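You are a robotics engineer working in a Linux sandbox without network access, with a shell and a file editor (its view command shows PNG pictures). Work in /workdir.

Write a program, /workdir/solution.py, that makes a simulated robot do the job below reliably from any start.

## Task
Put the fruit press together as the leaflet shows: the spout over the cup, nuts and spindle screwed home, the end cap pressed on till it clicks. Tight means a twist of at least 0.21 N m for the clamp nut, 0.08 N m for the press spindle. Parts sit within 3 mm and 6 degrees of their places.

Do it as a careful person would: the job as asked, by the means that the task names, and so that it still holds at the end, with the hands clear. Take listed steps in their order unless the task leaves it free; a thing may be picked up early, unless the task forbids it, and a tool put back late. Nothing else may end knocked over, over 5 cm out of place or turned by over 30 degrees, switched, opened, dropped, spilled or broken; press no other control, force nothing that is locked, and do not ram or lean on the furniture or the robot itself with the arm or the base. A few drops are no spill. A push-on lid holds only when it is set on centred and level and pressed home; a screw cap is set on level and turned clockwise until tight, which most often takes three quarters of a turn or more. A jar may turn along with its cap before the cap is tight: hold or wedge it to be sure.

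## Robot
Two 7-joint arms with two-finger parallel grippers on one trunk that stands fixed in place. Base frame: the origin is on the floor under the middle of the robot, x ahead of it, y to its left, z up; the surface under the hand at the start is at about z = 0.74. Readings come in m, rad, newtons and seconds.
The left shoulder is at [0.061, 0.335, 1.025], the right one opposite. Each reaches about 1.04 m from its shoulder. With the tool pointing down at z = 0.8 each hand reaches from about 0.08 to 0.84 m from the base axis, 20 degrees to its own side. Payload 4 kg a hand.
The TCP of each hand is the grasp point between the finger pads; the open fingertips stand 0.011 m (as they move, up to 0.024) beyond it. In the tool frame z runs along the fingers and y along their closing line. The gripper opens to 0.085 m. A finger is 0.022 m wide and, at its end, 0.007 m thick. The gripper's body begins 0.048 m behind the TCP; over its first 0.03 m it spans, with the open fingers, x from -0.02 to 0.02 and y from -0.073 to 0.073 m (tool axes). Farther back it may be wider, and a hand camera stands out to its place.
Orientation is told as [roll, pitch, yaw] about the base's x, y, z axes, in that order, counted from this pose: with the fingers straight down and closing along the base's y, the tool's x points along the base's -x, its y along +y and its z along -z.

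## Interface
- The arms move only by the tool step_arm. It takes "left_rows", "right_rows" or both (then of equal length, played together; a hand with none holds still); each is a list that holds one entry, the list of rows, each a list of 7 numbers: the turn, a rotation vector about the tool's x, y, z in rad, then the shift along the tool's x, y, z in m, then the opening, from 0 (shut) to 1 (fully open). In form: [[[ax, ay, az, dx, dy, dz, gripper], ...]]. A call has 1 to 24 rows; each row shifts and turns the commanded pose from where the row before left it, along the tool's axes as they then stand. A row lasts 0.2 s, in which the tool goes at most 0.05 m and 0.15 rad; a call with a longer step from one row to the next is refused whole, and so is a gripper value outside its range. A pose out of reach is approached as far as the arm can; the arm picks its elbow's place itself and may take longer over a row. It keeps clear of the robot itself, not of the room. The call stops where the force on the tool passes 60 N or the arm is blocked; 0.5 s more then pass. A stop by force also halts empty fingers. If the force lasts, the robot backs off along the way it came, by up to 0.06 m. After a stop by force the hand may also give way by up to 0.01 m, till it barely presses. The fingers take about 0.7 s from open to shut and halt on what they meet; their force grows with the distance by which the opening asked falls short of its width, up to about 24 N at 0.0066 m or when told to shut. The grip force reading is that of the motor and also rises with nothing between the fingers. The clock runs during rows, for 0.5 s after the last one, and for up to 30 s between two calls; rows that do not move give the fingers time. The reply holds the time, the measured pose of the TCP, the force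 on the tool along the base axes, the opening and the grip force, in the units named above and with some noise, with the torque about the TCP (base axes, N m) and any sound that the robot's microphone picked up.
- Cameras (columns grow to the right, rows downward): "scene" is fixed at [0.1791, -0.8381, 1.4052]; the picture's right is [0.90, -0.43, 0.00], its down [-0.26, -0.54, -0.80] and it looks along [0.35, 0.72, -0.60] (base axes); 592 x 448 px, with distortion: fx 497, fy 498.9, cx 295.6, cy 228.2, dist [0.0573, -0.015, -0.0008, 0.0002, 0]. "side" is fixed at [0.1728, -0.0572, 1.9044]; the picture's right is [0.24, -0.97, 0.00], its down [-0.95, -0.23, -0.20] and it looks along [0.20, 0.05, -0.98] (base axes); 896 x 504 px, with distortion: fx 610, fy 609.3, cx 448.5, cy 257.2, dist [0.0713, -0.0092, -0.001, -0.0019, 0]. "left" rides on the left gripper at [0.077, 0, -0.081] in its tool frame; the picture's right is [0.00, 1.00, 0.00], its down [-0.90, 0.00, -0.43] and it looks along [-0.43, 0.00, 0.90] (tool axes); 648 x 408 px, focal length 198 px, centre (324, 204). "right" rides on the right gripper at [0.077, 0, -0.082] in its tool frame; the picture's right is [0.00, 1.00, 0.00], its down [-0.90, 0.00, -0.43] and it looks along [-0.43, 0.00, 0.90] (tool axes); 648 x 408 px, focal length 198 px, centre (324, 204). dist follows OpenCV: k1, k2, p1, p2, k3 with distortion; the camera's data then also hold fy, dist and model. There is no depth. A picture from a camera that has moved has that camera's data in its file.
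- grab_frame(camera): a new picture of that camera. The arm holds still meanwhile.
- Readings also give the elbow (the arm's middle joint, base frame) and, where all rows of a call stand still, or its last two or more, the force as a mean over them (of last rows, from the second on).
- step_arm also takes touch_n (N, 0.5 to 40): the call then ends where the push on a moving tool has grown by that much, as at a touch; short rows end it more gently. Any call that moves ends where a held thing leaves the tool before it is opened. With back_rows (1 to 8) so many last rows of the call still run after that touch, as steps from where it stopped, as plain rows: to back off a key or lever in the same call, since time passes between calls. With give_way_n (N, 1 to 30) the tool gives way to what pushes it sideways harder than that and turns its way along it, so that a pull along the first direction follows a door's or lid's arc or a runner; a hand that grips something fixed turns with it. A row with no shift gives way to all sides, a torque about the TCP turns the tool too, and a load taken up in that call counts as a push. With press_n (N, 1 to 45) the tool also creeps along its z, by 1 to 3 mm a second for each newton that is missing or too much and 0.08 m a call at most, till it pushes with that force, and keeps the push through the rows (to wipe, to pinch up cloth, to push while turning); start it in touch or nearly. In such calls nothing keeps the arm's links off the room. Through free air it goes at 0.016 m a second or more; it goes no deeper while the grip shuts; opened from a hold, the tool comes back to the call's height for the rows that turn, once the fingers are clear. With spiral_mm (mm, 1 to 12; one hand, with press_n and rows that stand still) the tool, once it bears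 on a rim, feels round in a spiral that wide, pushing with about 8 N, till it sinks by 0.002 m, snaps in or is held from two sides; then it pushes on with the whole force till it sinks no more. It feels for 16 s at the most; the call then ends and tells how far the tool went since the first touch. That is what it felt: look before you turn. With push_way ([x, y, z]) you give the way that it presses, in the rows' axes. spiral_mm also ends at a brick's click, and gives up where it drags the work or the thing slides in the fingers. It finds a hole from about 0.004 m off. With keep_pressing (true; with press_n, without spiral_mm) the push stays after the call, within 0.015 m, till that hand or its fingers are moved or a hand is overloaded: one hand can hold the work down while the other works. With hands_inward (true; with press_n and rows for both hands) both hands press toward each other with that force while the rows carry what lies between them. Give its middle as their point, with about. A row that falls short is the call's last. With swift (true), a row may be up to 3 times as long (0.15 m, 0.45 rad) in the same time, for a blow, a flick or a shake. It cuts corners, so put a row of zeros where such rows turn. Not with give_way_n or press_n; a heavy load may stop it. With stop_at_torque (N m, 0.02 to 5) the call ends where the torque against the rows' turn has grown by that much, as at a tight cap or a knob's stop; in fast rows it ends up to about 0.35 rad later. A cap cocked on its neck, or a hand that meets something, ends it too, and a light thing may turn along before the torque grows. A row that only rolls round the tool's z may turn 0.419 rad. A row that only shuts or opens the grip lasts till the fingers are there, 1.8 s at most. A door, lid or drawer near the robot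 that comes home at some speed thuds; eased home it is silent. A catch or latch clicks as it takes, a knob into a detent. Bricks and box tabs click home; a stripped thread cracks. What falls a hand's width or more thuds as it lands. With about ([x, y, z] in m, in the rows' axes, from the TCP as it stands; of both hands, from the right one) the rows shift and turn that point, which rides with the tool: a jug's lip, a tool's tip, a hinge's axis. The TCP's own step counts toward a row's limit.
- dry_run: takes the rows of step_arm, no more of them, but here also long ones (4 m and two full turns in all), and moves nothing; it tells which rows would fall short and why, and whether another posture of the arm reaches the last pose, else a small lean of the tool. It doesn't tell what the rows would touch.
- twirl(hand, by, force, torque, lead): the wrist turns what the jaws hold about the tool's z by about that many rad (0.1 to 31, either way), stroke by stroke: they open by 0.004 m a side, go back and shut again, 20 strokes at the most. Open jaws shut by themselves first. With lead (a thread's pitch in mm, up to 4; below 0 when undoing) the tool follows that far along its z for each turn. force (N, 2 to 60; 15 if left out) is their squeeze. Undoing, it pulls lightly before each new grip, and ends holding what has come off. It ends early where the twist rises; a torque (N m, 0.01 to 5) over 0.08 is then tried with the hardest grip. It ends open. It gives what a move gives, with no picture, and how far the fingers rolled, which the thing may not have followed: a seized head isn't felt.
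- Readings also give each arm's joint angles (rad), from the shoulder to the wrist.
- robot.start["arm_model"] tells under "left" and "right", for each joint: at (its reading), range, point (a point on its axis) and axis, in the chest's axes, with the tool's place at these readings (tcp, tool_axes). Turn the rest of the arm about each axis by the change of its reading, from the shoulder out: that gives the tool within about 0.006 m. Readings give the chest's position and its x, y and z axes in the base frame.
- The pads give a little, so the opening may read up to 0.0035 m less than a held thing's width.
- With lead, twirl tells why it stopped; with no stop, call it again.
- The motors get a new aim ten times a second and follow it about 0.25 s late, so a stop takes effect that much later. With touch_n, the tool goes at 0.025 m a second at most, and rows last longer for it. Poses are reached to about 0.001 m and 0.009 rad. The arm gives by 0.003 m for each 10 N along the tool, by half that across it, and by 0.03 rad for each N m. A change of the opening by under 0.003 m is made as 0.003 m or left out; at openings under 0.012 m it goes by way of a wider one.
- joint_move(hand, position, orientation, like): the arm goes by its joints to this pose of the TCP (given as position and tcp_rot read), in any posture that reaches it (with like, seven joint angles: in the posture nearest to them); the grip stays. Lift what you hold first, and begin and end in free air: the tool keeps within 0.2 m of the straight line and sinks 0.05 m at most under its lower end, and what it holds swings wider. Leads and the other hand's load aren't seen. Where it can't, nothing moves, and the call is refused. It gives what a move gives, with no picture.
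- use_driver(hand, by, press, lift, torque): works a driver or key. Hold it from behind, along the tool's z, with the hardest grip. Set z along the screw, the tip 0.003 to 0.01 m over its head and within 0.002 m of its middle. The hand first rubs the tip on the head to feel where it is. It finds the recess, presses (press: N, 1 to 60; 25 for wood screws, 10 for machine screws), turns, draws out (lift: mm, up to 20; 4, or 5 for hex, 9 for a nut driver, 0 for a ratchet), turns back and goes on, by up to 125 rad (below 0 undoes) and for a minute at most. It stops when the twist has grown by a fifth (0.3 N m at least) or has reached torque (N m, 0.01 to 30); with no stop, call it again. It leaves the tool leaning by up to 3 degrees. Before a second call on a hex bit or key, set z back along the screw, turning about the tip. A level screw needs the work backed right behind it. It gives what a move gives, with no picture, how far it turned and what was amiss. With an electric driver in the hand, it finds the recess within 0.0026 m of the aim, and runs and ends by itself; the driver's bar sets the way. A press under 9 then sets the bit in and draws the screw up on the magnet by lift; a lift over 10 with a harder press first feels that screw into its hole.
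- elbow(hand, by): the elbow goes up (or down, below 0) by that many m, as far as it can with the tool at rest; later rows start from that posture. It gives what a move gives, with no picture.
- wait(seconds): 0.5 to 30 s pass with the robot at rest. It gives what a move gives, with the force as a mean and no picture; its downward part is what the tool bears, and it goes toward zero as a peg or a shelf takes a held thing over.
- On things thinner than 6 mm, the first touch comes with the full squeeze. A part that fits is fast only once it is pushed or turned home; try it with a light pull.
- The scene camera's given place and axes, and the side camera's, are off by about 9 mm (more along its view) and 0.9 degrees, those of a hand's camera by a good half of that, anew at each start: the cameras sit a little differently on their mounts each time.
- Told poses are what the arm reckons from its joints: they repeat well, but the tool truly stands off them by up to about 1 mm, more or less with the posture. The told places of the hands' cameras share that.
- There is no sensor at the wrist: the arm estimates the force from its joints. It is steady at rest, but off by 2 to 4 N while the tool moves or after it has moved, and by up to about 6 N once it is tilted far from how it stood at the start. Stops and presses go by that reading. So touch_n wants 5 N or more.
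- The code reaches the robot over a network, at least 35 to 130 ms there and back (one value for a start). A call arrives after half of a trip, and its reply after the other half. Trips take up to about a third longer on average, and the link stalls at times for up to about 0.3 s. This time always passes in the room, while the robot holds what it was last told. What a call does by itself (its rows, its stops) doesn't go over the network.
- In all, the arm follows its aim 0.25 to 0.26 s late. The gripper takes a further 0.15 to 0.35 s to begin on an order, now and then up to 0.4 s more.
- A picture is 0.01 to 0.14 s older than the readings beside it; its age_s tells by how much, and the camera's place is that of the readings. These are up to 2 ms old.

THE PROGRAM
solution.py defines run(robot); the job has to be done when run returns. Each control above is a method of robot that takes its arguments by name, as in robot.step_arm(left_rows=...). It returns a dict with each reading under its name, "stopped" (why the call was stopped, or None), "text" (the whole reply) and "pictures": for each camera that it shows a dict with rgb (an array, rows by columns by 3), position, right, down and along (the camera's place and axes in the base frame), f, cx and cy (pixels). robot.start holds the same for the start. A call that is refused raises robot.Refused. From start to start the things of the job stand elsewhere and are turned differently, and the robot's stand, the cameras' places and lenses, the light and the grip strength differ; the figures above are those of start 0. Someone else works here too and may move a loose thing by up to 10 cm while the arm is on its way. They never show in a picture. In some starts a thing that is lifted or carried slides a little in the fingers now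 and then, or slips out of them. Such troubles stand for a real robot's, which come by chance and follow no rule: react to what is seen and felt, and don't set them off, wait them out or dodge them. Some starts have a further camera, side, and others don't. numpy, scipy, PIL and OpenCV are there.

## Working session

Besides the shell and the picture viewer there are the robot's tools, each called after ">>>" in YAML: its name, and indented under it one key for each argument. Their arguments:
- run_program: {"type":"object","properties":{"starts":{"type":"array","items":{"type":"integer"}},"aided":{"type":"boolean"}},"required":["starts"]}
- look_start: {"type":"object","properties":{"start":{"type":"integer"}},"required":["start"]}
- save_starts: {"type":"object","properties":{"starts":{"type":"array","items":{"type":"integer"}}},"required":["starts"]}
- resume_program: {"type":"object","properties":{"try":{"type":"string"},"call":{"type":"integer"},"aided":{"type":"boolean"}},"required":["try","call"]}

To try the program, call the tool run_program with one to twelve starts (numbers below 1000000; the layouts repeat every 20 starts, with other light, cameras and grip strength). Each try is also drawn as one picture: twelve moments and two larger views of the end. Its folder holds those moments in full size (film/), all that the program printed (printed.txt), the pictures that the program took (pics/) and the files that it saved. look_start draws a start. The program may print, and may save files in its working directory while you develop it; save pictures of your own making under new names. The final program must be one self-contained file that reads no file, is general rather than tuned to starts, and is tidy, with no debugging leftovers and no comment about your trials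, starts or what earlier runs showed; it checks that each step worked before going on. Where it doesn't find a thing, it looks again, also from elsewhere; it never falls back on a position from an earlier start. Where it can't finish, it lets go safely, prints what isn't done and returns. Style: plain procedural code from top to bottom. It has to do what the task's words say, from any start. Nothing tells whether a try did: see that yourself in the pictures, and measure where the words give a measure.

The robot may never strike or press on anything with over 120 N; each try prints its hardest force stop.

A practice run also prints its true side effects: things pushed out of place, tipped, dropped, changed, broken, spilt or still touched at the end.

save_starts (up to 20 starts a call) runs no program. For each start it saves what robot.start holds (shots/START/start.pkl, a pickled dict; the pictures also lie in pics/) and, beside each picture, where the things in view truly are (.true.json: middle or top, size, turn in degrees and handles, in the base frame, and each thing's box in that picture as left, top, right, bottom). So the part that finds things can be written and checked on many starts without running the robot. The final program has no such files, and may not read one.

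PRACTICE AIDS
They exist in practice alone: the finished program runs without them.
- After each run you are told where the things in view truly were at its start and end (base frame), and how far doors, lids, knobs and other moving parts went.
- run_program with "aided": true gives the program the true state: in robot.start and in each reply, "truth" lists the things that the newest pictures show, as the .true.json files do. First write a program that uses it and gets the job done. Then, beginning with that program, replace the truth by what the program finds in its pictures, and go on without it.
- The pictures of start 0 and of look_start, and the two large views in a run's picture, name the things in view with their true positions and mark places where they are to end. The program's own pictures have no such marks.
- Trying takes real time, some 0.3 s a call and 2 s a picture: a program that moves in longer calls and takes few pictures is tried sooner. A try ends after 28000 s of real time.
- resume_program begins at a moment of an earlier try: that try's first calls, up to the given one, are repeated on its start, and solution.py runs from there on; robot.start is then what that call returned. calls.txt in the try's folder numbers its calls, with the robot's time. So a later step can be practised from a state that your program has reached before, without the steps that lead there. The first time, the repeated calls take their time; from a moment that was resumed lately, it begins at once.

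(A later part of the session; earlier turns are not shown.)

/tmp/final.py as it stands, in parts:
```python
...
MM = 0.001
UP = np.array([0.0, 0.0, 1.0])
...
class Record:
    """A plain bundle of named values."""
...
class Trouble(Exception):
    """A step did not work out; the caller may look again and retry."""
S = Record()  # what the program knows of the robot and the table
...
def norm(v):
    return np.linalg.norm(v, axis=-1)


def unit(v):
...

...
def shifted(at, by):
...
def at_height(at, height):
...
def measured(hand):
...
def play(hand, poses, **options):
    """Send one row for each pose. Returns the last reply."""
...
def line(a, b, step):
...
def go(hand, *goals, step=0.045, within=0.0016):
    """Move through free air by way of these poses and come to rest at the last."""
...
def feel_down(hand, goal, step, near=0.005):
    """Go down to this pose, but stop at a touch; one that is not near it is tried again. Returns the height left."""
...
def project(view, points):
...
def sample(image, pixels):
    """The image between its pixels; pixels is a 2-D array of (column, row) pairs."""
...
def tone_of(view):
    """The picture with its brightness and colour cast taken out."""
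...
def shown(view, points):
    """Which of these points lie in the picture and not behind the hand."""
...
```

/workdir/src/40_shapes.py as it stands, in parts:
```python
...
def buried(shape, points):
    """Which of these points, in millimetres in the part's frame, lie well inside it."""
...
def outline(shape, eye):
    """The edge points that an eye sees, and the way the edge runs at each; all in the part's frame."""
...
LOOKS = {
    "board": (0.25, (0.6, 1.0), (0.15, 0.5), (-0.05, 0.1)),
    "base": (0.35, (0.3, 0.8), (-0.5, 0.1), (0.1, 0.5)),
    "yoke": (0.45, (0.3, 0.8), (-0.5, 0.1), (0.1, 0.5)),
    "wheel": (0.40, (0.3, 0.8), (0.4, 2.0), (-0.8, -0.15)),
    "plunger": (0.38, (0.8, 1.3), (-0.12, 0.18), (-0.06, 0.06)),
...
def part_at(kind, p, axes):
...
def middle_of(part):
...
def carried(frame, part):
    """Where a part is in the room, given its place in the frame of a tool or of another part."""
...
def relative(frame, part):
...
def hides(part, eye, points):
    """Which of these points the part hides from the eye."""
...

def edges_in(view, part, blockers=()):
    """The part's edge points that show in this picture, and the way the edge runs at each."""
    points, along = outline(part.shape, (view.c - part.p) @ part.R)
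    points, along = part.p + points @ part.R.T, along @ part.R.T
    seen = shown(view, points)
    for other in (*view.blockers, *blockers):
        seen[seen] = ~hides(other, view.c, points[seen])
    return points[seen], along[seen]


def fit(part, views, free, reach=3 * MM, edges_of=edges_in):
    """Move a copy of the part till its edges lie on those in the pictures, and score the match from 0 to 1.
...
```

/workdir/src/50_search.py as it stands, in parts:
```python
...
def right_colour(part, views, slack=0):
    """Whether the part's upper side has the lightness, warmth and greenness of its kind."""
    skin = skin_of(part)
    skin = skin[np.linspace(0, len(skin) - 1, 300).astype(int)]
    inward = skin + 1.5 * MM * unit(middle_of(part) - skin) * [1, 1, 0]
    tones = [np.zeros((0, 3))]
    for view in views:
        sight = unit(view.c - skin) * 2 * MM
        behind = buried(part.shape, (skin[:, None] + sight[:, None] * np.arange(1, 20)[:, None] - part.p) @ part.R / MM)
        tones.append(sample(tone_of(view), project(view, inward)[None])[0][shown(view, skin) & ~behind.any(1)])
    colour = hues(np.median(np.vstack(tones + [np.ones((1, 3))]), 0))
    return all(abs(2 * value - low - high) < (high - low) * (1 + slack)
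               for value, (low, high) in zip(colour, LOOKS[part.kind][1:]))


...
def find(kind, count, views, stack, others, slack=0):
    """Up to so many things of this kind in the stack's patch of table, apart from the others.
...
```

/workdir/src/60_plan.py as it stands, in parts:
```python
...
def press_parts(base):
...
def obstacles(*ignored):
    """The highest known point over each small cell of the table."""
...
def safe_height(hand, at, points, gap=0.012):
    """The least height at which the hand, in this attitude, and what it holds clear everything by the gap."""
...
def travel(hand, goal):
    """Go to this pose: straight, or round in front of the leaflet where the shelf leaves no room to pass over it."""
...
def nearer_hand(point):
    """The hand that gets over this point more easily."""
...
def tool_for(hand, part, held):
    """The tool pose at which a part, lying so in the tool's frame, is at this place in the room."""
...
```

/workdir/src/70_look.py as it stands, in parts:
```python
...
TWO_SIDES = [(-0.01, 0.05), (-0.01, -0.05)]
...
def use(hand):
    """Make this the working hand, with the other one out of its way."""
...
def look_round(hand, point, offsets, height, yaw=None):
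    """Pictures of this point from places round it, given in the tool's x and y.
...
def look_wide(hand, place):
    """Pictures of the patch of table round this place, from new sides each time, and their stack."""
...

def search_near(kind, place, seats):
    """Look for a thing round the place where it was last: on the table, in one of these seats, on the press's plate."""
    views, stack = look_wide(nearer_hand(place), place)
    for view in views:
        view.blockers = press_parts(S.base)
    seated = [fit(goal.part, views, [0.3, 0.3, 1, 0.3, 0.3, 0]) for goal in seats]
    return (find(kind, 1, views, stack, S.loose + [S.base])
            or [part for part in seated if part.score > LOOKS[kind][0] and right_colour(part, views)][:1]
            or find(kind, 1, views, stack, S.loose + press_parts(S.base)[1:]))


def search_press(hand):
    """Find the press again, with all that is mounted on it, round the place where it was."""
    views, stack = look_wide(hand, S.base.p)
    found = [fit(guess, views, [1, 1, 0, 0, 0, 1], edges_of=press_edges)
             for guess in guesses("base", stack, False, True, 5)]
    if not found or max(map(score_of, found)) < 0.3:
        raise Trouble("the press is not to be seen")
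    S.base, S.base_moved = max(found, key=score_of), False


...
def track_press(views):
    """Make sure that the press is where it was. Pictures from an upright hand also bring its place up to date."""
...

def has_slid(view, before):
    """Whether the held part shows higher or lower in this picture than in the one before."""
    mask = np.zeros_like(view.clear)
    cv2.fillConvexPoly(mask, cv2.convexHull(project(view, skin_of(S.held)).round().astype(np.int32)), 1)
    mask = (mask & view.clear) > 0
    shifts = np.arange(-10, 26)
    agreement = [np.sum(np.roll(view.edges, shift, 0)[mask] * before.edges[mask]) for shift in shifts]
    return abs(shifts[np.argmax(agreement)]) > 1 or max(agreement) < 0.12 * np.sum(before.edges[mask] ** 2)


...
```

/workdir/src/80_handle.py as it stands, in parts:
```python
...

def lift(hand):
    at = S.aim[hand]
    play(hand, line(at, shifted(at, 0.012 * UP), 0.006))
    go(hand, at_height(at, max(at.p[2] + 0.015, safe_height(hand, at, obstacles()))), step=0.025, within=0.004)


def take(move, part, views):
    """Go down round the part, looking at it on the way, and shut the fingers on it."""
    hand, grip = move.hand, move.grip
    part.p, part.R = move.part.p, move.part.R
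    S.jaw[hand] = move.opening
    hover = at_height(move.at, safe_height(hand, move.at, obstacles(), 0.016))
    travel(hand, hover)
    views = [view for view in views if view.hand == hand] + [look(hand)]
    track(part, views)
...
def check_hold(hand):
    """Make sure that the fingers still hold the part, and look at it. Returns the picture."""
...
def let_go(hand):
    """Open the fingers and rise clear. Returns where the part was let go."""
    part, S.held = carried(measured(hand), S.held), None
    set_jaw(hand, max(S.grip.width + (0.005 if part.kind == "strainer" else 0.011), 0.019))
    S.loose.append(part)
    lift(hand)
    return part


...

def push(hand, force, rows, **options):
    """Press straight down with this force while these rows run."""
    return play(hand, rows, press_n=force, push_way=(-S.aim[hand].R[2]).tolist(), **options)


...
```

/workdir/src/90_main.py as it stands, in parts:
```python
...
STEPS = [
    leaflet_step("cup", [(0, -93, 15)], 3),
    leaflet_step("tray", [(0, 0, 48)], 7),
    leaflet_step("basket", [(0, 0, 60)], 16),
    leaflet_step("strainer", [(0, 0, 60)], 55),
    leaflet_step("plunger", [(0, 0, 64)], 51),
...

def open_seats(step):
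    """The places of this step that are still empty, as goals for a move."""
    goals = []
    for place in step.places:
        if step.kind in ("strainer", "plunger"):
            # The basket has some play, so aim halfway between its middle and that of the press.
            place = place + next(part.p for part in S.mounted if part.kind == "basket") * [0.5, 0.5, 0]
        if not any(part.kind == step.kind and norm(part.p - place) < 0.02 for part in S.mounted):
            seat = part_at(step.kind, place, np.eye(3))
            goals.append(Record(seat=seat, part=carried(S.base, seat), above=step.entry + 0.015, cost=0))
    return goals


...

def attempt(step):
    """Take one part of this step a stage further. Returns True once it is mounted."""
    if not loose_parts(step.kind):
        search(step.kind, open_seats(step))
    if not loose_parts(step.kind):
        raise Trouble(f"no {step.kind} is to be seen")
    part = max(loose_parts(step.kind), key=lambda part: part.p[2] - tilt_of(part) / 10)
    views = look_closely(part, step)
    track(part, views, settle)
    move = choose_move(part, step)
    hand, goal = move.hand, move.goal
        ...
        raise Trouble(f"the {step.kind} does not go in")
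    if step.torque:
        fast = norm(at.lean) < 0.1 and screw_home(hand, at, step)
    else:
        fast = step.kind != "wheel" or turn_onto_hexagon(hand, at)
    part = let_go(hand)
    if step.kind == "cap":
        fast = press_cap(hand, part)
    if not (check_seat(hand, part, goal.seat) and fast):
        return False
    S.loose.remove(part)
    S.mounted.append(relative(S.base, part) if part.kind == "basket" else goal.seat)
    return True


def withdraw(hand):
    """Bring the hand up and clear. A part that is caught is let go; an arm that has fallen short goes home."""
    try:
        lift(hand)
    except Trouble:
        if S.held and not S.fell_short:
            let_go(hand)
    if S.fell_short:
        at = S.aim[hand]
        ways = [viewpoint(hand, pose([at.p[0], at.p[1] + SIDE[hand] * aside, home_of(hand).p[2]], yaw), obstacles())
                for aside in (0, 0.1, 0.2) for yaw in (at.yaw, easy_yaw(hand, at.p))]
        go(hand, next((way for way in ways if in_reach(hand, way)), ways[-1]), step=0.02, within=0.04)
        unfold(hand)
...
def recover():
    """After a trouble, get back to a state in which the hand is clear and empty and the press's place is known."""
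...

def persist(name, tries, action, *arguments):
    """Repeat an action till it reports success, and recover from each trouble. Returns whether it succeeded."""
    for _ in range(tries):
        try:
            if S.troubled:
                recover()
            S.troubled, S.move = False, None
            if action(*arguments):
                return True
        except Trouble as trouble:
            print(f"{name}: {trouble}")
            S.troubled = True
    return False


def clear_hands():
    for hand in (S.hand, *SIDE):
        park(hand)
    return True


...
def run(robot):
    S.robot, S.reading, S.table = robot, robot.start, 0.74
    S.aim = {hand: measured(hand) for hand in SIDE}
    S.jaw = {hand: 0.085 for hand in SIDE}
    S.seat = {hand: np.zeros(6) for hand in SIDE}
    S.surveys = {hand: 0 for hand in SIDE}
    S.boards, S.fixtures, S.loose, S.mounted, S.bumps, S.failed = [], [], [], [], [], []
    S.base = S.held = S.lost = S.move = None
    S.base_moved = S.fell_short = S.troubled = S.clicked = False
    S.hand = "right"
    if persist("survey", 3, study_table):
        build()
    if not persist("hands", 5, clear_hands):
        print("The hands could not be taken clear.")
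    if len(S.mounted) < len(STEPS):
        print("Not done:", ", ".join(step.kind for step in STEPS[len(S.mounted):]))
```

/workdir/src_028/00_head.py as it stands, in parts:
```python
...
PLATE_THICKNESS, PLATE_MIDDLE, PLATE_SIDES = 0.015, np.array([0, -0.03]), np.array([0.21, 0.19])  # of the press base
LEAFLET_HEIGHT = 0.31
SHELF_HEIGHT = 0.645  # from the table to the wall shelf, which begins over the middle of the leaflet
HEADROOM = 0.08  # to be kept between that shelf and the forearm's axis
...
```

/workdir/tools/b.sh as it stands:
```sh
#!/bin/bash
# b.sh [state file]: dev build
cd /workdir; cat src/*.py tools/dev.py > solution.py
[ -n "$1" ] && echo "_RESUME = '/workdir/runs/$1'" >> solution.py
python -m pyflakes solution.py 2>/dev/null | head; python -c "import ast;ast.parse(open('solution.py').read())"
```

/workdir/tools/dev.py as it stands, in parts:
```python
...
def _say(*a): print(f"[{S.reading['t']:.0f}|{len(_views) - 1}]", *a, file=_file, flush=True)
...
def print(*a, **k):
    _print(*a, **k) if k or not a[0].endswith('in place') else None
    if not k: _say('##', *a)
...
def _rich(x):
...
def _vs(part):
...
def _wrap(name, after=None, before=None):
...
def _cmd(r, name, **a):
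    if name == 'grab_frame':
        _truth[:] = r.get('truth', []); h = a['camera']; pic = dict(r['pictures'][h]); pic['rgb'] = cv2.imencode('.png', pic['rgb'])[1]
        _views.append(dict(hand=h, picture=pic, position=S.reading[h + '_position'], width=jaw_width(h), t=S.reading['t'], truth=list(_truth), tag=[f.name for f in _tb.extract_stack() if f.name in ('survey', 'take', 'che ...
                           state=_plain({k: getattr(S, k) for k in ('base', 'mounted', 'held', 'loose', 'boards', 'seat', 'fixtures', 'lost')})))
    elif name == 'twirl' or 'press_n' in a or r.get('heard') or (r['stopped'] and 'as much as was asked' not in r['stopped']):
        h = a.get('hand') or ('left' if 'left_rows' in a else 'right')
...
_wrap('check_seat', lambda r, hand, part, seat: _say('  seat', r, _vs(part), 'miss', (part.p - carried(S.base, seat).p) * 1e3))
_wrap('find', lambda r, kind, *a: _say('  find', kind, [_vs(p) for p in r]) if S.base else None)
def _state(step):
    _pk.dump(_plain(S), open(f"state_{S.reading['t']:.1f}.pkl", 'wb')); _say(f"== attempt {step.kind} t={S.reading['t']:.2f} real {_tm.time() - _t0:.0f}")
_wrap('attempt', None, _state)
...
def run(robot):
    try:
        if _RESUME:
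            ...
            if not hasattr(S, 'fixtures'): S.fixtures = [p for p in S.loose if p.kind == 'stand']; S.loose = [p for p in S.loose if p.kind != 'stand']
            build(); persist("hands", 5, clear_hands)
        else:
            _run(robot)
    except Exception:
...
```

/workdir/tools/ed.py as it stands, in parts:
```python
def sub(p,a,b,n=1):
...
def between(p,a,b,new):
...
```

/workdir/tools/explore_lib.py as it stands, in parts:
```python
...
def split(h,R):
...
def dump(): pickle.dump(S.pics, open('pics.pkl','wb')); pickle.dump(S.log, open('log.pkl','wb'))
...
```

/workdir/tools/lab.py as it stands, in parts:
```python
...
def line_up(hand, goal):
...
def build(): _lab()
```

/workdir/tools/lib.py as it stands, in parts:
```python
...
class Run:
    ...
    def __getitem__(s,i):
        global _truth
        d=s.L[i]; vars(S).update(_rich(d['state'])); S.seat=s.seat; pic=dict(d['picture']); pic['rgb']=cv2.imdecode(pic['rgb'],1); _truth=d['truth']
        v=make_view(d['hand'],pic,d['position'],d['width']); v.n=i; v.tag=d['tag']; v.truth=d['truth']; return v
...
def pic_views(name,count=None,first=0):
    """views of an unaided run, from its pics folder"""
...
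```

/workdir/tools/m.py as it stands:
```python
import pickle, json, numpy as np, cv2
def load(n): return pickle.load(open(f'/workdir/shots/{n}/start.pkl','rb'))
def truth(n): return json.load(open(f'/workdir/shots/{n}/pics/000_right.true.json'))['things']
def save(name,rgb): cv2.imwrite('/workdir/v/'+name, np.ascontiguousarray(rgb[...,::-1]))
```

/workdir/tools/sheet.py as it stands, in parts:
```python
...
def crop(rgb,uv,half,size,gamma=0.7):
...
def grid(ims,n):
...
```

View /workdir/v/a.png

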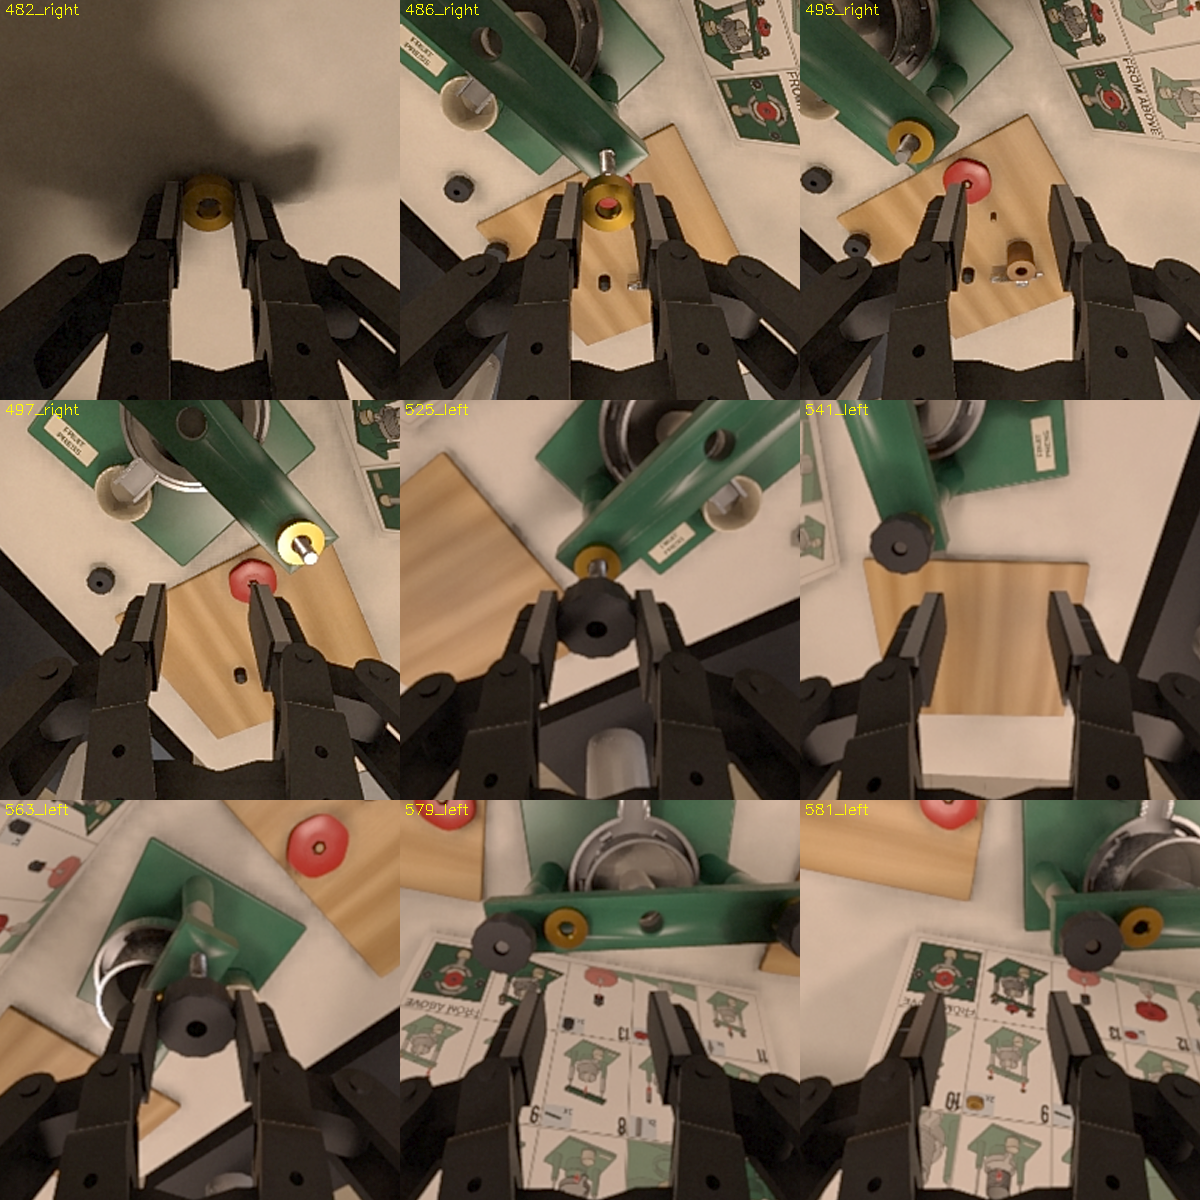

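```bash
cd /workdir && python - <<'EOF'
exec(open('tools/lib.py').read())
V=pic_views('030_start138',16,125); ims=[]
P=np.array([0.486,-0.012,0.915])
for v in V:
    uv=project(v,P)
    if 0<uv[0]<648 and 0<uv[1]<408 and (P-v.c)@v.C[:,2]>0.03:
        im=crop(v.rgb,uv,max(20,0.05*v.f/((P-v.c)@v.C[:,2])),300); cv2.putText(im,v.file,(4,14),0,0.5,(255,255,0),1); ims.append(im)
save('a.png',grid(ims,4))
EOF
sed -n '470,520p' runs/030_start138/calls.txt | tr '\n' ';'; ls runs/030_start138/film
```

```text
470 697.4 s grab_frame;471 698.5 s step_arm;472 700.3 s step_arm;473 701.3 s step_arm;474 701.4 s grab_frame;475 703.3 s step_arm;476 703.4 s grab_frame;477 704.7 s step_arm;478 705.7 s step_arm;479 710.6 s step_arm;480 710.8 s grab_frame;481 712.0 s step_arm;482 713.0 s step_arm;483 716.2 s step_arm;484 717.2 s step_arm;485 718.6 s step_arm;486 783.2 s twirl;487 845.1 s twirl;488 910.5 s twirl;489 912.1 s step_arm;490 913.3 s step_arm;491 914.4 s step_arm;492 916.2 s step_arm;493 916.3 s grab_frame;494 918.4 s step_arm;495 918.6 s grab_frame;496 919.3 s dry_run;497 919.4 s dry_run;498 924.1 s step_arm;499 924.2 s grab_frame;500 926.3 s step_arm;501 926.4 s grab_frame;502 926.9 s dry_run;503 927.0 s dry_run;504 928.9 s step_arm;505 929.0 s grab_frame;506 930.1 s step_arm;507 931.9 s step_arm;508 932.9 s step_arm;509 933.0 s grab_frame;510 934.9 s step_arm;511 935.0 s grab_frame;512 936.3 s step_arm;513 937.3 s step_arm;514 941.4 s step_arm;515 941.5 s grab_frame;516 942.7 s step_arm;517 943.7 s step_arm;518 946.6 s step_arm;519 947.6 s step_arm;520 949.1 s step_arm;00_0s.png
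01_39s.png
02_82s.png
03_157s.png
04_220s.png
05_303s.png
06_431s.png
07_602s.png
08_911s.png
09_1132s.png
10_1367s.png
11_1583s.png
```

View /workdir/v/a.png

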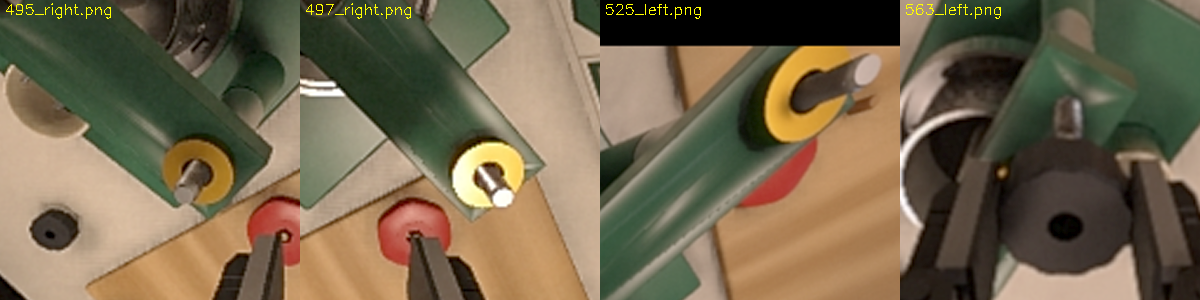

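```bash
cd /workdir && cp -r src src_030 && cat > /tmp/m.py <<'EOF'
exec(open('/workdir/tools/lib.py').read())
out=[]
names=[os.path.basename(os.path.dirname(f)) for f in sorted(glob.glob('runs/02[2-8]_*/views.pkl'))]
for name in names[int(sys.argv[1])::2]:
    R=Run(name)
    for i,d in enumerate(R.L):
        if d['tag'] not in (['line_up'],['check_seat']): continue
        v=R[i]; v.blockers=[carried(v,S.held)] if S.held else []
        try: S.base=fit(S.base,[v],[1,1,0,0,0,0],edges_of=press_edges) if v.R[2,2]<-.87 else S.base
        except Exception: continue
        parts=press_parts(S.base); kinds=[p.kind for p in S.mounted]
        def sc(p,others):
            ed=lambda view,q: edges_in(view,q,others)
            n=len(ed(v,p)[0])
            return n,(fit(p,[v],[0.1,0.1,0,0,0,0],1.5*MM,edges_of=ed).score if n>5 else 0)
        recent=list(dict.fromkeys(kinds[::-1]))[:2]
        for p in parts[1:]:
            if p.kind in recent+['cup']: out.append((name,i,d['tag'][0],S.held.kind if S.held else '',kinds[-1],p.kind,1,*sc(p,[q for q in parts if q is not p])))
        if len(S.mounted)<15:
            st=STEPS[len(S.mounted)]
            for g in open_seats(st): out.append((name,i,d['tag'][0],S.held.kind if S.held else '',kinds[-1] if kinds else '',st.kind,0,*sc(g.part,parts)))
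pickle.dump(out,open(f'/tmp/m{sys.argv[1]}.pkl','wb'))
EOF
(python /tmp/m.py 0 & python /tmp/m.py 1; wait); cat > /tmp/m2.py <<'EOF'
import pickle,numpy as np
O=pickle.load(open('/tmp/m0.pkl','rb'))+pickle.load(open('/tmp/m1.pkl','rb'))
np.set_printoptions(precision=2,suppress=True,linewidth=200)
for k in 'cup tray basket strainer plunger sleeve yoke washer nut spindle wheel'.split():
    for pres in (1,0):
        A=np.array([o[7:] for o in O if o[5]==k and o[6]==pres]); s=f'{k:9}{"there " if pres else "absent"}'
        for lo,hi in ((8,15),(15,30),(30,999)):
            B=A[(A[:,0]>=lo)&(A[:,0]<hi)]; b=B[:,1]*(B[:,0]+10)/B[:,0]
            s+=f' | {len(B)} {np.percentile(b,[0,5,50] if pres else [50,95,100]) if len(B) else ""}'
        print(s)
print('washer under held nut, n:',sorted(max(o[7] for o in O if o[:2]==key and o[5]=='washer') for key in {o[:2] for o in O if o[3]=='nut'}))
print([ (o[7],round(float(o[8]),2)) for o in O if o[3]=='nut' and o[5]=='washer' and o[6] and o[7]>0][:60])
print([ (o[7],round(float(o[8]),2)) for o in O if o[3]=='yoke' and o[5]=='sleeve' and o[6]][:60])
EOF
python /tmp/m2.py
```

```text
cup      there  | 8 [-0.24 -0.24  0.07] | 20 [-0.42  0.31  0.52] | 563 [0.23 0.44 0.57]
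cup      absent | 0  | 0  | 15 [0.44 0.48 0.48]
tray     there  | 0  | 0  | 90 [0.46 0.48 0.57]
tray     absent | 0  | 0  | 47 [0.05 0.43 0.46]
basket   there  | 0  | 0  | 90 [0.38 0.44 0.52]
basket   absent | 0  | 0  | 45 [0.07 0.27 0.32]
strainer there  | 13 [0.16 0.17 0.29] | 5 [0.34 0.35 0.46] | 30 [0.24 0.26 0.36]
strainer absent | 0  | 0  | 30 [0.16 0.21 0.23]
plunger  there  | 2 [-0.03 -0.    0.21] | 0  | 118 [0.33 0.43 0.5 ]
plunger  absent | 10 [0.39 0.48 0.51] | 1 [0.29 0.29 0.29] | 30 [0.04 0.07 0.08]
sleeve   there  | 40 [-0.17 -0.09  0.2 ] | 40 [-0.07  0.13  0.52] | 101 [0.47 0.49 0.63]
sleeve   absent | 0  | 6 [0.15 0.31 0.31] | 124 [0.12 0.22 0.33]
yoke     there  | 0  | 0  | 141 [0.48 0.62 0.69]
yoke     absent | 2 [0.54 0.77 0.8 ] | 0  | 30 [0.03 0.15 0.16]
washer   there  | 13 [0.43 0.46 0.67] | 32 [0.19 0.27 0.63] | 131 [0.41 0.54 0.65]
washer   absent | 3 [-0.12  0.04  0.06] | 3 [0.15 0.16 0.16] | 92 [0.08 0.21 0.3 ]
nut      there  | 4 [-0.08 -0.05  0.23] | 11 [0.16 0.18 0.3 ] | 155 [-0.03  0.13  0.37]
nut      absent | 3 [0.22 0.3  0.3 ] | 10 [0.19 0.49 0.52] | 83 [0.12 0.28 0.44]
spindle  there  | 4 [0.3  0.3  0.34] | 46 [0.2  0.22 0.44] | 67 [0.16 0.23 0.4 ]
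spindle  absent | 0  | 2 [0.01 0.05 0.06] | 20 [0.02 0.26 0.27]
wheel    there  | 0  | 0  | 77 [0.61 0.63 0.71]
wheel    absent | 0  | 0  | 70 [0.05 0.18 0.25]
washer under held nut, n: [49, 50, 50, 50, 51, 51, 51, 51, 51, 51, 52, 52, 52, 52, 52, 53, 53, 53, 53, 53, 53, 53, 53, 53, 53, 53, 53, 53, 54, 54, 55]
[(53, 0.57), (52, 0.56), (51, 0.56), (53, 0.47), (21, 0.46), (54, 0.51), (53, 0.55), (53, 0.56), (19, 0.3), (50, 0.57), (50, 0.53), (53, 0.5), (26, 0.43), (50, 0.58), (51, 0.57), (23, 0.53), (53, 0.53), (49, 0.45), (53, 0.54), (51, 0.46), (52, 0.55), (51, 0.51), (53, 0.54), (26, 0.39), (52, 0.57), (53, 0.57), (53, 0.54), (19, 0.37), (50, 0.58), (52, 0.56), (53, 0.42), (26, 0.46), (52, 0.5), (51, 0.64), (26, 0.42), (27, 0.49), (52, 0.6), (30, 0.51), (55, 0.59), (53, 0.56), (53, 0.59), (51, 0.61), (24, 0.38), (54, 0.35), (53, 0.48), (48, 0.4), (53, 0.41), (26, 0.5), (49, 0.59), (53, 0.57), (53, 0.55), (51, 0.56)]
[(0, 0.0), (0, 0.0), (0, 0.0), (0, 0.0), (0, 0.0), (0, 0.0), (0, 0.0), (0, 0.0), (0, 0.0), (0, 0.0), (0, 0.0), (0, 0.0), (0, 0.0), (0, 0.0), (0, 0.0), (0, 0.0), (0, 0.0), (0, 0.0), (0, 0.0), (0, 0.0), (0, 0.0), (10, 0.05), (0, 0.0), (0, 0.0), (0, 0.0), (0, 0.0), (0, 0.0), (0, 0.0), (0, 0.0), (0, 0.0), (0, 0.0), (0, 0.0), (0, 0.0), (0, 0.0)]
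```

```bash
cd /workdir && grep -n "S.lost\|len(S.mounted)" src/*.py tools/dev.py tools/lib.py tools/lab.py | cut -c1-170; cat tools/lab.py; cat tools/brief.py
```

```text
src/50_search.py:45:    return bool(S.lost) and S.lost.kind == kind
src/70_look.py:144:        S.loose += search_near(kind, middle_of(S.lost), seats)
src/70_look.py:149:    S.loose = find_all(views, stack, [step.kind for step in STEPS[len(S.mounted):]], [S.base])
src/70_look.py:151:    S.lost = part_at(kind, S.base.p + 0.05 * heading(2.4 * S.surveys["left"]), np.eye(3))
src/70_look.py:153:        S.lost = (find(kind, 1, views, stack, S.loose + [S.base], slack=0.3) or [S.lost])[0]
src/70_look.py:159:    S.lost = part
src/80_handle.py:45:        S.lost, S.held = carried(measured(hand), S.held), None
src/80_handle.py:46:        raise Trouble(f"the {S.lost.kind} has slipped out of the fingers")
src/80_handle.py:69:    S.lost = part = let_go(hand)
src/90_main.py:187:    for step in STEPS[len(S.mounted):]:
src/90_main.py:200:    S.base = S.held = S.lost = S.move = None
src/90_main.py:207:    if len(S.mounted) < len(STEPS):
src/90_main.py:208:        print("Not done:", ", ".join(step.kind for step in STEPS[len(S.mounted):]))
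tools/lib.py:6:cv2.setNumThreads(1); S.base=S.lost=None; S.fixtures=[]
tools/lab.py:8:    S.lost, S.held = carried(measured(hand), S.held), None
tools/lab.py:49:            if not (astray(kind) and norm(p.p - S.lost.p) < 0.02): p.kind = 'spare'


# ---- drop lab
class _Done(Exception): pass
_act, _rng = [None], np.random.default_rng(1)
_line_up, _set_down, _choose = line_up, set_down, choose_move
def _dropped(hand):
    S.lost, S.held = carried(measured(hand), S.held), None
    S.troubled = True
def _tip_out(hand, lean_for):
    pts = obstacles(); opts = []
    for room, spot in free_spots(0.04, pts)[:8]:
        for yaw in np.arange(12) * PI / 6:
            for sign in (1, -1):
                at = pose(spot + 0.02 * UP, yaw); at = unwound(hand, pose_from(at.p, at.R @ turn([0, sign * lean_for, 0]), yaw))
                tilt = tilt_of(carried(at, S.held)); at = at_height(at, safe_height(hand, at, pts, 0.003))
                c = strain(hand, at, 0.06) + 100 * (at.p[2] - spot[2]) - 10 * tilt - 50 * room
                if c < np.inf: opts.append((c, at))
    best = next(o for o in sorted(opts, key=lambda o: o[0]) if in_reach(hand, shifted(o[1], 0.06 * UP), o[1]))
    travel(hand, best[1]); _say('LAB release', _vs(carried(measured(hand), S.held))); set_jaw(hand, S.grip.width + 0.015); _dropped(hand)
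def line_up(hand, goal):
    a = _act[0]
    if a is None: return _line_up(hand, goal)
    _say('LAB in hand', _vs(carried(check_hold(hand), S.held)), '->', a)
    if a in ('side', 'over', 'over2'):
        _tip_out(hand, 1.25)
        if a != 'side': _act[0] = 'over2'; raise Trouble('lab side')
    elif a == 'fall':
        at = S.aim[hand]; top = at_height(at, at.p[2] + 0.09); go(hand, top)
        way = unit((np.array([0.45, -0.2 if at.p[1] < 0.1 else 0.35, 0]) - at.p) * [1, 1, 0])
        play(hand, [shifted(top, way * 0.01)]); S.jaw[hand] = min(0.085, S.grip.width + 0.03)
        play(hand, [shifted(top, way * (0.01 + 0.03 * k) + UP * 0.015 * k) for k in range(1, 5)]); _dropped(hand)
    elif a == 'end':
        S.troubled = True
    else:
        at = pose(S.base.p + S.base.R @ np.array(a) * MM, goal.at.yaw); travel(hand, viewpoint(hand, at, obstacles())); set_jaw(hand, S.grip.width + 0.015); _dropped(hand)
    raise _Done
def choose_move(part, step):
    if _act[0] != 'over2' or tilt_of(part) < 1.2: return _choose(part, step)
    pts = obstacles(part); ms = [Record(hand=h, part=part, grip=g, at=tool_for(h, part, g.held), opening=g.width + 0.02) for g in grips_for(part, False) for h in SIDE if abs(abs(g.pitch) - PI / 2) < 0.01 and g.style[3:5] == (0, 0)]
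    m = min(ms, key=lambda m: strain(m.hand, m.at, 0.06) + crowding(m.at, [m.opening], pts)); m.goal = Record(seat=None, at=m.at); use(m.hand); return m
def set_down(hand, goal):
    if _act[0] != 'over2' or abs(S.grip.pitch) < 1.5: return _set_down(hand, goal)
    _tip_out(hand, 1.2); raise _Done
def _lab():
    for kind, a in _LAB:
        same = sorted((p for p in S.loose if p.kind == kind), key=tilt_of)
        for p in same[0 if astray(kind) else 1:]:
            if not (astray(kind) and norm(p.p - S.lost.p) < 0.02): p.kind = 'spare'
        step = next(s for s in STEPS if s.kind == kind); _act[0] = a; _say('## LAB', kind, a)
        try:
            persist(kind, 7, attempt, step); _say('## LAB FAILED', kind, a)
        except _Done:
            pass
def build(): _lab()
import sys,re
# only the unusual lines of a log
for name in sys.argv[1:]:
    print('-----',name); last=None
    for l in open(f'/workdir/runs/{name}/log.txt'):
        l=l.rstrip(); show=False
        if '== attempt' in l: last=l.split()[3]
        m=re.search(r'err\[([^\]]*)\] T(\d+)',l); e=[float(x) for x in m.group(1).split()] if m else None
        tilt=re.search(r'tilt (\d+)',l)
        if '##' in l and 'in place' not in l or 'SLID' in l or 'Error' in l or 'seat False' in l or 'spiral' in l or 'end' in l.split()[-1:] : show=True
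        if 'RELAY' in l and 'track' in prev: show=True
        if e and (' held ' in l or ' track ' in l or ' press ' in l or ' seat ' in l) and (max(map(abs,e))>2.5 or abs(int(tilt.group(1))-int(m.group(2)))>4): show=True
        m=re.search(r'last ([\d.]+)',l)
        if m and float(m.group(1))<0.2: show=True
        if 'twirl' in l and 'stopped' in l and 'torque asked' not in l: show=True
        if 'press_n' in l and last=='cap' and 'snap' not in l: show=True
        if ' find ' in l and '[]' in l: show=True
        if show: print(re.sub(r' +',' ',l).replace('; the commanded pose is now the measured one','')[:190])
        prev=l
```

```bash
cd /workdir && python - <<'EOF'
exec(open('tools/ed.py').read())
sub('00','''LEAFLET_HEIGHT = 0.31
''','''YOKE_TOP = 0.171  # above the table, once the yoke is mounted
PAST_SPOUT = 0.117  # how far from the press's axis the cup can rise past the tray's spout
LEAFLET_HEIGHT = 0.31
''')
sub('50','return bool(S.lost) and S.lost.kind == kind','return kind in S.lost')
between('50','''    tones = [np.zeros((0, 3))]
    for view in views:
        sight''','''    colour = hues(''','''    tones = [np.zeros((0, 3))]
    for view in views:
        sight = unit(view.c - skin) * 2 * MM
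        behind = buried(part.shape, (skin[:, None] + sight[:, None] * np.arange(1, 20)[:, None] - part.p) @ part.R / MM)
        tones.append(sample(tone_of(view), project(view, inward)[None])[0][in_sight(view, skin) & ~behind.any(1)])
''')
between('40','def edges_in','def fit','''def in_sight(view, points, blockers=()):
    """Which of these points show in the picture, with nothing known in front of them."""
    seen = shown(view, points)
    for other in (*view.blockers, *blockers):
        seen[seen] = ~hides(other, view.c, points[seen])
    return seen


def edges_in(view, part, blockers=()):
    """The part's edge points that show in this picture, and the way the edge runs at each."""
    points, along = outline(part.shape, (view.c - part.p) @ part.R)
    points, along = part.p + points @ part.R.T, along @ part.R.T
    seen = in_sight(view, points, blockers)
    return points[seen], along[seen]


''')
between('70','def search_near','def search_press','''def is_mounted(kind):
    return any(part.kind == kind for part in S.mounted)


def lying_on_yoke(kind, views):
    """The best guesses for a small part that lies on top of the yoke."""
    if not is_mounted("yoke") or kind not in ("washer", "nut", "cap"):
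        return []
    places = [np.array([x * MM, y * MM, YOKE_TOP]) for x in range(-96, 97, 8) for y in (-8, 0, 8)]
    ways = [carried(S.base, part_at(kind, place, np.eye(3))) for place in places
            if all(norm(place - part.p) > 0.018 for part in S.mounted if part.kind != "yoke")]
    return sorted((fit(way, views, [0.5, 0.5, 0, 0, 0, 0]) for way in ways), key=score_of)[-3:]


def search_near(kind, place, seats):
    """Look for a thing round the place where it was last: on the table, in one of these seats, or on the press."""
    views, stack = look_wide(nearer_hand(place), place)
    on_yoke = lying_on_yoke(kind, views)
    for view in views:
        view.blockers = press_parts(S.base)
    on_press = [fit(way, views, [0.3, 0.3, 1, 0.3, 0.3, 0]) for way in [goal.part for goal in seats] + on_yoke]
    found = [part for part in on_press if part.score > LOOKS[kind][0] and right_colour(part, views)]
    found += find(kind, 1, views, stack, S.loose + [S.base])
    return sorted(found, key=score_of)[-1:] or find(kind, 1, views, stack, S.loose + press_parts(S.base)[1:])


''')
sub('70','middle_of(S.lost), seats','middle_of(S.lost[kind]), seats')
sub('70','[step.kind for step in STEPS[len(S.mounted):]]','[step.kind for step in steps_left()]')
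sub('70','''    S.lost = part_at(kind, S.base.p''','''    S.lost[kind] = part_at(kind, S.base.p''')
sub('70','''        S.lost = (find(kind, 1, views, stack, S.loose + [S.base], slack=0.3) or [S.lost])[0]''','''        S.lost[kind] = (find(kind, 1, views, stack, S.loose + [S.base], slack=0.3) or [S.lost[kind]])[0]''')
sub('70','''    S.lost = part
    raise Trouble(why)''','''    S.lost[part.kind] = part
    raise Trouble(why)''')
sub('70','''def has_slid''','''def check_mounted(part, views):
    """Make sure that a mounted part which stands free is still there, if these pictures show its place well."""
    place = carried(S.base, part)
    others = [S.base] + [carried(S.base, other) for other in S.mounted if other is not part]
    views = [Record(**{**vars(view), "blockers": view.blockers + others}) for view in views]
    if sum(len(edges_in(view, place)[0]) for view in views) < 30:
        return
    if fit(place, views, [0.1, 0.1, 0, 0, 0, 0], 1.5 * MM).score < 0.25 or not right_colour(place, views, slack=0.5):
        S.mounted.remove(part)
        S.lost[part.kind] = place
        raise Trouble(f"the {part.kind} is no longer in its place")


def has_slid''')
between('80','def lift','def take','''def way_out(part):
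    """The level shift that takes a cup out from under the tray and its spout; none for any other part or place."""
    outward = (part.p - S.base.p) * [1, 1, 0]
    covered = part.kind == "cup" and is_mounted("tray") and part.p[2] < S.table + 0.025
    return covered * max(0, PAST_SPOUT - norm(outward)) * unit(outward)


def lift(hand):
    at = S.aim[hand]
    if S.held and way_out(carried(at, S.held)).any():
        raised = shifted(at, 0.004 * UP)
        at = shifted(raised, way_out(carried(at, S.held)))
        go(hand, raised, at, step=0.004, within=0.004)
    play(hand, line(at, shifted(at, 0.012 * UP), 0.006))
    go(hand, at_height(at, max(at.p[2] + 0.015, safe_height(hand, at, obstacles()))), step=0.025, within=0.004)


''')
sub('80','''        S.lost, S.held = carried(measured(hand), S.held), None
        raise Trouble(f"the {S.lost.kind} has slipped out of the fingers")
''','''        part, S.held = carried(measured(hand), S.held), None
        S.lost[part.kind] = part
        raise Trouble(f"the {part.kind} has slipped out of the fingers")
''')
sub('80','''    S.lost = part = let_go(hand)
''','''    part = let_go(hand)
    S.lost[part.kind] = part
''')
between('80','def line_up','def push','''def line_up(hand, goal):
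    """Bring the held part over its seat, by pictures of it and of the press. Returns the tool's pose at the seat."""
    place = relative(S.base, carried(goal.at, S.grip.held))
    aside = way_out(goal.part)
    travel(hand, shifted(tool_for(hand, carried(S.base, place), S.held), goal.above * UP + aside))
    for _ in range(3):
        view = check_hold(hand)
        track_press([view])
        at = tool_for(hand, carried(S.base, place), S.held)
        hover, now = shifted(at, goal.above * UP + aside), measured(hand)
        go(hand, hover, step=0.01, within=0.0008)
        if norm(now.p - hover.p) < 0.003 and norm(now.R - hover.R).max() < 0.03:
            break
    for part in [part for part in S.mounted if part.kind == "washer" and norm(part.p - place.p) < 0.02]:
        check_mounted(part, [view])
    if aside.any():
        # Find the height of the seat's rim by touch, and pass between it and the spout.
        height = at.p[2] + max(0.003, feel_down(hand, shifted(at, aside), 0.002)) + 0.001
        go(hand, at_height(shifted(at, aside), height), at_height(at, height), step=0.004)
    return at


''')
sub('90','''def open_seats''','''def steps_left():
    """The steps whose parts are not on the press, in the leaflet's order."""
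    steps = list(STEPS)
    for part in S.mounted:
        steps.remove(next(step for step in steps if step.kind == part.kind))
    return steps


def open_seats''')
sub('90','''def attempt(step):
    """Take one part of this step a stage further. Returns True once it is mounted."""
''','''def attempt():
    """Take one part of the first open step a stage further. Returns True once it is mounted."""
    step = steps_left()[0]
''')
sub('90','''    S.mounted.append(relative(S.base, part) if part.kind == "basket" else goal.seat)
    return True
''','''    S.mounted.append(relative(S.base, part) if part.kind == "basket" else goal.seat)
    print(f"the {part.kind} is in place")
    return True


def last_look():
    """Look whether the cup, which nothing holds in its seat, still stands under the spout."""
    before_cup = S.base.p + S.base.R @ [0, -0.14, 0.05]
    hand = nearer_hand(before_cup)
    use(hand)
    views = look_round(hand, before_cup, TWO_SIDES, 0.1)
    track_press(views)
    for part in [part for part in S.mounted if part.kind == "cup"]:
        check_mounted(part, views)
    return True
''')
between('90','def persist','def clear_hands','''def persist(action, tries):
    """Repeat an action till it reports success, and recover from each trouble. Returns whether it succeeded."""
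    for _ in range(tries):
        try:
            if S.troubled:
                recover()
            S.troubled, S.move = False, None
            if action():
                return True
        except Trouble as trouble:
            print(trouble)
            S.troubled = True
    return False


''')
between('90','def build','def run','''def build():
    """Work through the steps; one whose part has left its place is open again and is done anew."""
    for _ in range(len(STEPS) + 4):
        if not persist(attempt, 14):
            return
        if not steps_left():
            persist(last_look, 3)
        if not steps_left():
            return


''')
sub('90','''    S.base = S.held = S.lost = S.move = None
''','''    S.lost = {}  # for each kind of part that has gone astray, where it was last
    S.base = S.held = S.move = None
''')
between('90','''    if persist("survey"''','','''    if persist(study_table, 3):
        build()
    if not persist(clear_hands, 5):
        print("The hands could not be taken clear.")
    if steps_left():
        print("Not done:", ", ".join(step.kind for step in steps_left()))
''')
import re
s=open('tools/dev.py').read()
s=s.replace("def _state(step):\n","def _state():\n    step = steps_left()[0]\n").replace('persist("hands", 5, clear_hands)','persist(clear_hands, 5)').replace("not a[0].endswith('in place')","not str(a[0]).endswith('is in place')")
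s=s.replace("            build(); persist","            if not isinstance(S.lost, dict): S.lost = {S.lost.kind: S.lost} if S.lost else {}\n            build(); persist")
s=s.replace("'screw_home')]","'screw_home', 'last_look')]")
s=s.replace("_wrap('find',","""def _cm(part, views):
    place = carried(S.base, part); others = [S.base] + [carried(S.base, o) for o in S.mounted if o is not part]
    vs = [Record(**{**vars(v), 'blockers': v.blockers + others}) for v in views]
    _say('  mounted?', _vs(place), sum(len(edges_in(v, place)[0]) for v in vs), f"{fit(place, vs, [0.1, 0.1, 0, 0, 0, 0], 1.5 * MM).score:.2f}", right_colour(place, vs), right_colour(place, vs, 0.5))
_wrap('check_mounted', None, _cm)
_wrap('search_near', lambda r, kind, *a: _say('  search_near', kind, [_vs(p) for p in r]))
_wrap('find',""")
open('tools/dev.py','w').write(s)
s=open('tools/lib.py').read().replace("S.base=S.lost=None;","S.base=None; S.lost={};").replace("S.seat=s.seat; pic","S.seat=s.seat; S.lost=S.lost if isinstance(S.lost,dict) else ({S.lost.kind:S.lost} if S.lost else {}); pic")
open('tools/lib.py','w').write(s)
s=open('tools/lab.py').read().replace("S.lost, S.held = carried(measured(hand), S.held), None","S.lost[S.held.kind], S.held = carried(measured(hand), S.held), None").replace("S.lost.p","S.lost[kind].p").replace("persist(kind, 7, attempt, step)","globals()['steps_left'] = lambda: [step]; persist(attempt, 7)")
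open('tools/lab.py','w').write(s)
EOF
sed -i 's/S.base=S.lost=None/S.base=None; S.lost={}/' /tmp/s.py /tmp/s2.py /tmp/s3.py
cat src/*.py | awk 'length>120'
cat > /tmp/m3.py <<'EOF'
exec(open('/workdir/tools/lib.py').read())
_h=hues; last=[None]
def hues(t):
    r=_h(t); last[0]=r; return r
out=[]
names=[os.path.basename(os.path.dirname(f)) for f in sorted(glob.glob('runs/02[2-8]_*/views.pkl'))]
def ev(v,place,others):
    w=Record(**{**vars(v),'blockers':v.blockers+others}); n=len(edges_in(w,place)[0])
    if n<30: return None
    return n,fit(place,[w],[0.1,0.1,0,0,0,0],1.5*MM).score,right_colour(place,[w],0.5),*map(float,last[0])
for name in names[int(sys.argv[1])::2]:
    R=Run(name)
    for i,d in enumerate(R.L):
        st=d['state']; nm=len(st['mounted']); held=st['held'] and st['held']['__rec']['kind']
        a=d['tag']==['line_up'] and held in('nut','washer'); b=d['tag']==['check_seat'] and nm>=13; c=nm==0 and d['tag']==['survey'] and i<22 and st['base'] is None
        if not(a or b or c): continue
        v=R[i]
        if c: S.base=_rich(R.L[22]['state'])['base']
        v.blockers=[carried(v,S.held)] if S.held else []
        parts=press_parts(S.base)
        if c: cand=[(open_seats(STEPS[0])[0].part,0)]
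        elif b: cand=[(parts[1],1)]
        elif held=='nut': cand=[(min([p for p in parts if p.kind=='washer'],key=lambda p:norm(p.p-v.p)),1)]
        else: cand=[(min([g.part for g in open_seats(STEPS[8])],key=lambda p:norm(p.p-v.p)),0)]
        for p,pres in cand:
            r=ev(v,p,[q for q in parts if q is not p])
            if r: out.append((name,i,p.kind,pres,*r))
pickle.dump(out,open(f'/tmp/m{sys.argv[1]}.pkl','wb'))
EOF
(python /tmp/m3.py 0 & python /tmp/m3.py 1; wait); python - <<'EOF'
import pickle,numpy as np
O=pickle.load(open('/tmp/m0.pkl','rb'))+pickle.load(open('/tmp/m1.pkl','rb'))
np.set_printoptions(precision=2,suppress=True,linewidth=200)
for k in ('cup','washer'):
    for pres in (1,0):
        A=np.array([o[4:] for o in O if o[2]==k and o[3]==pres],float)
        print(k,pres,len(A),'score',np.percentile(A[:,1],[0,5,50,95,100]),'colour ok',A[:,2].mean().round(3),'judged there',((A[:,1]>=.25)&(A[:,2]>0)).mean().round(3),'lwg',A[:,3:].min(0),A[:,3:].max(0))
EOF
```

```text
cup 1 93 score [0.3  0.46 0.52 0.56 0.61] colour ok 1.0 judged there 1.0 lwg [ 0.52  0.06 -0.08] [0.81 0.35 0.06]
cup 0 254 score [-0.07  0.05  0.17  0.37  0.56] colour ok 0.205 judged there 0.043 lwg [ 0.39 -0.26  0.03] [ 0.87 -0.05  0.31]
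washer 1 31 score [0.33 0.43 0.56 0.61 0.61] colour ok 1.0 judged there 1.0 lwg [0.33 0.44 0.11] [0.63 0.86 0.22]
washer 0 32 score [-0.12 -0.07  0.03  0.13  0.18] colour ok 0.25 judged there 0.0 lwg [ 0.44 -0.18  0.13] [0.58 0.03 0.23]
```

```bash
cd /workdir && sed -i 's/right_colour(place, views, slack=0.5)/right_colour(place, views, slack=0.4)/' src/70_look.py && cat > tools/lab2.py <<'EOF'


# ---- lab: put the cup and one washer in a wrong place, and believe them seated
_seats, _attempt, _todo = open_seats, attempt, ['cup', 'washer']
def _wrong(kind):
    k = int(round(S.base.p[0] * 100 + S.base.p[1] * 100) ) % 3
    return np.array({'cup': [(62, -92, 15), (-58, -62, 15), (-75, -85, 15)], 'washer': [(50, 2, 171), (-35, -3, 171), (0, 0, 171)]}[kind][k]) * MM
def _on(): return norm(S.base.p[:2] - [0.47, 0.054]) > 0.006
def open_seats(step):
    if step.kind in _todo and _on():
        seat = part_at(step.kind, _wrong(step.kind), np.eye(3)); return [Record(seat=seat, part=carried(S.base, seat), above=step.entry + 0.015, cost=0)]
    return _seats(step)
def attempt():
    step = steps_left()[0]; r = _attempt()
    if r and step.kind in _todo and _on():
        _todo.remove(step.kind); _say('## LAB misplaced', step.kind, S.mounted[-1].p * 1e3); S.mounted[-1] = part_at(step.kind, step.places[0], np.eye(3))
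    return r
EOF
tools/b.sh; cat tools/lab2.py >> solution.py
```

```text
(no output)
```

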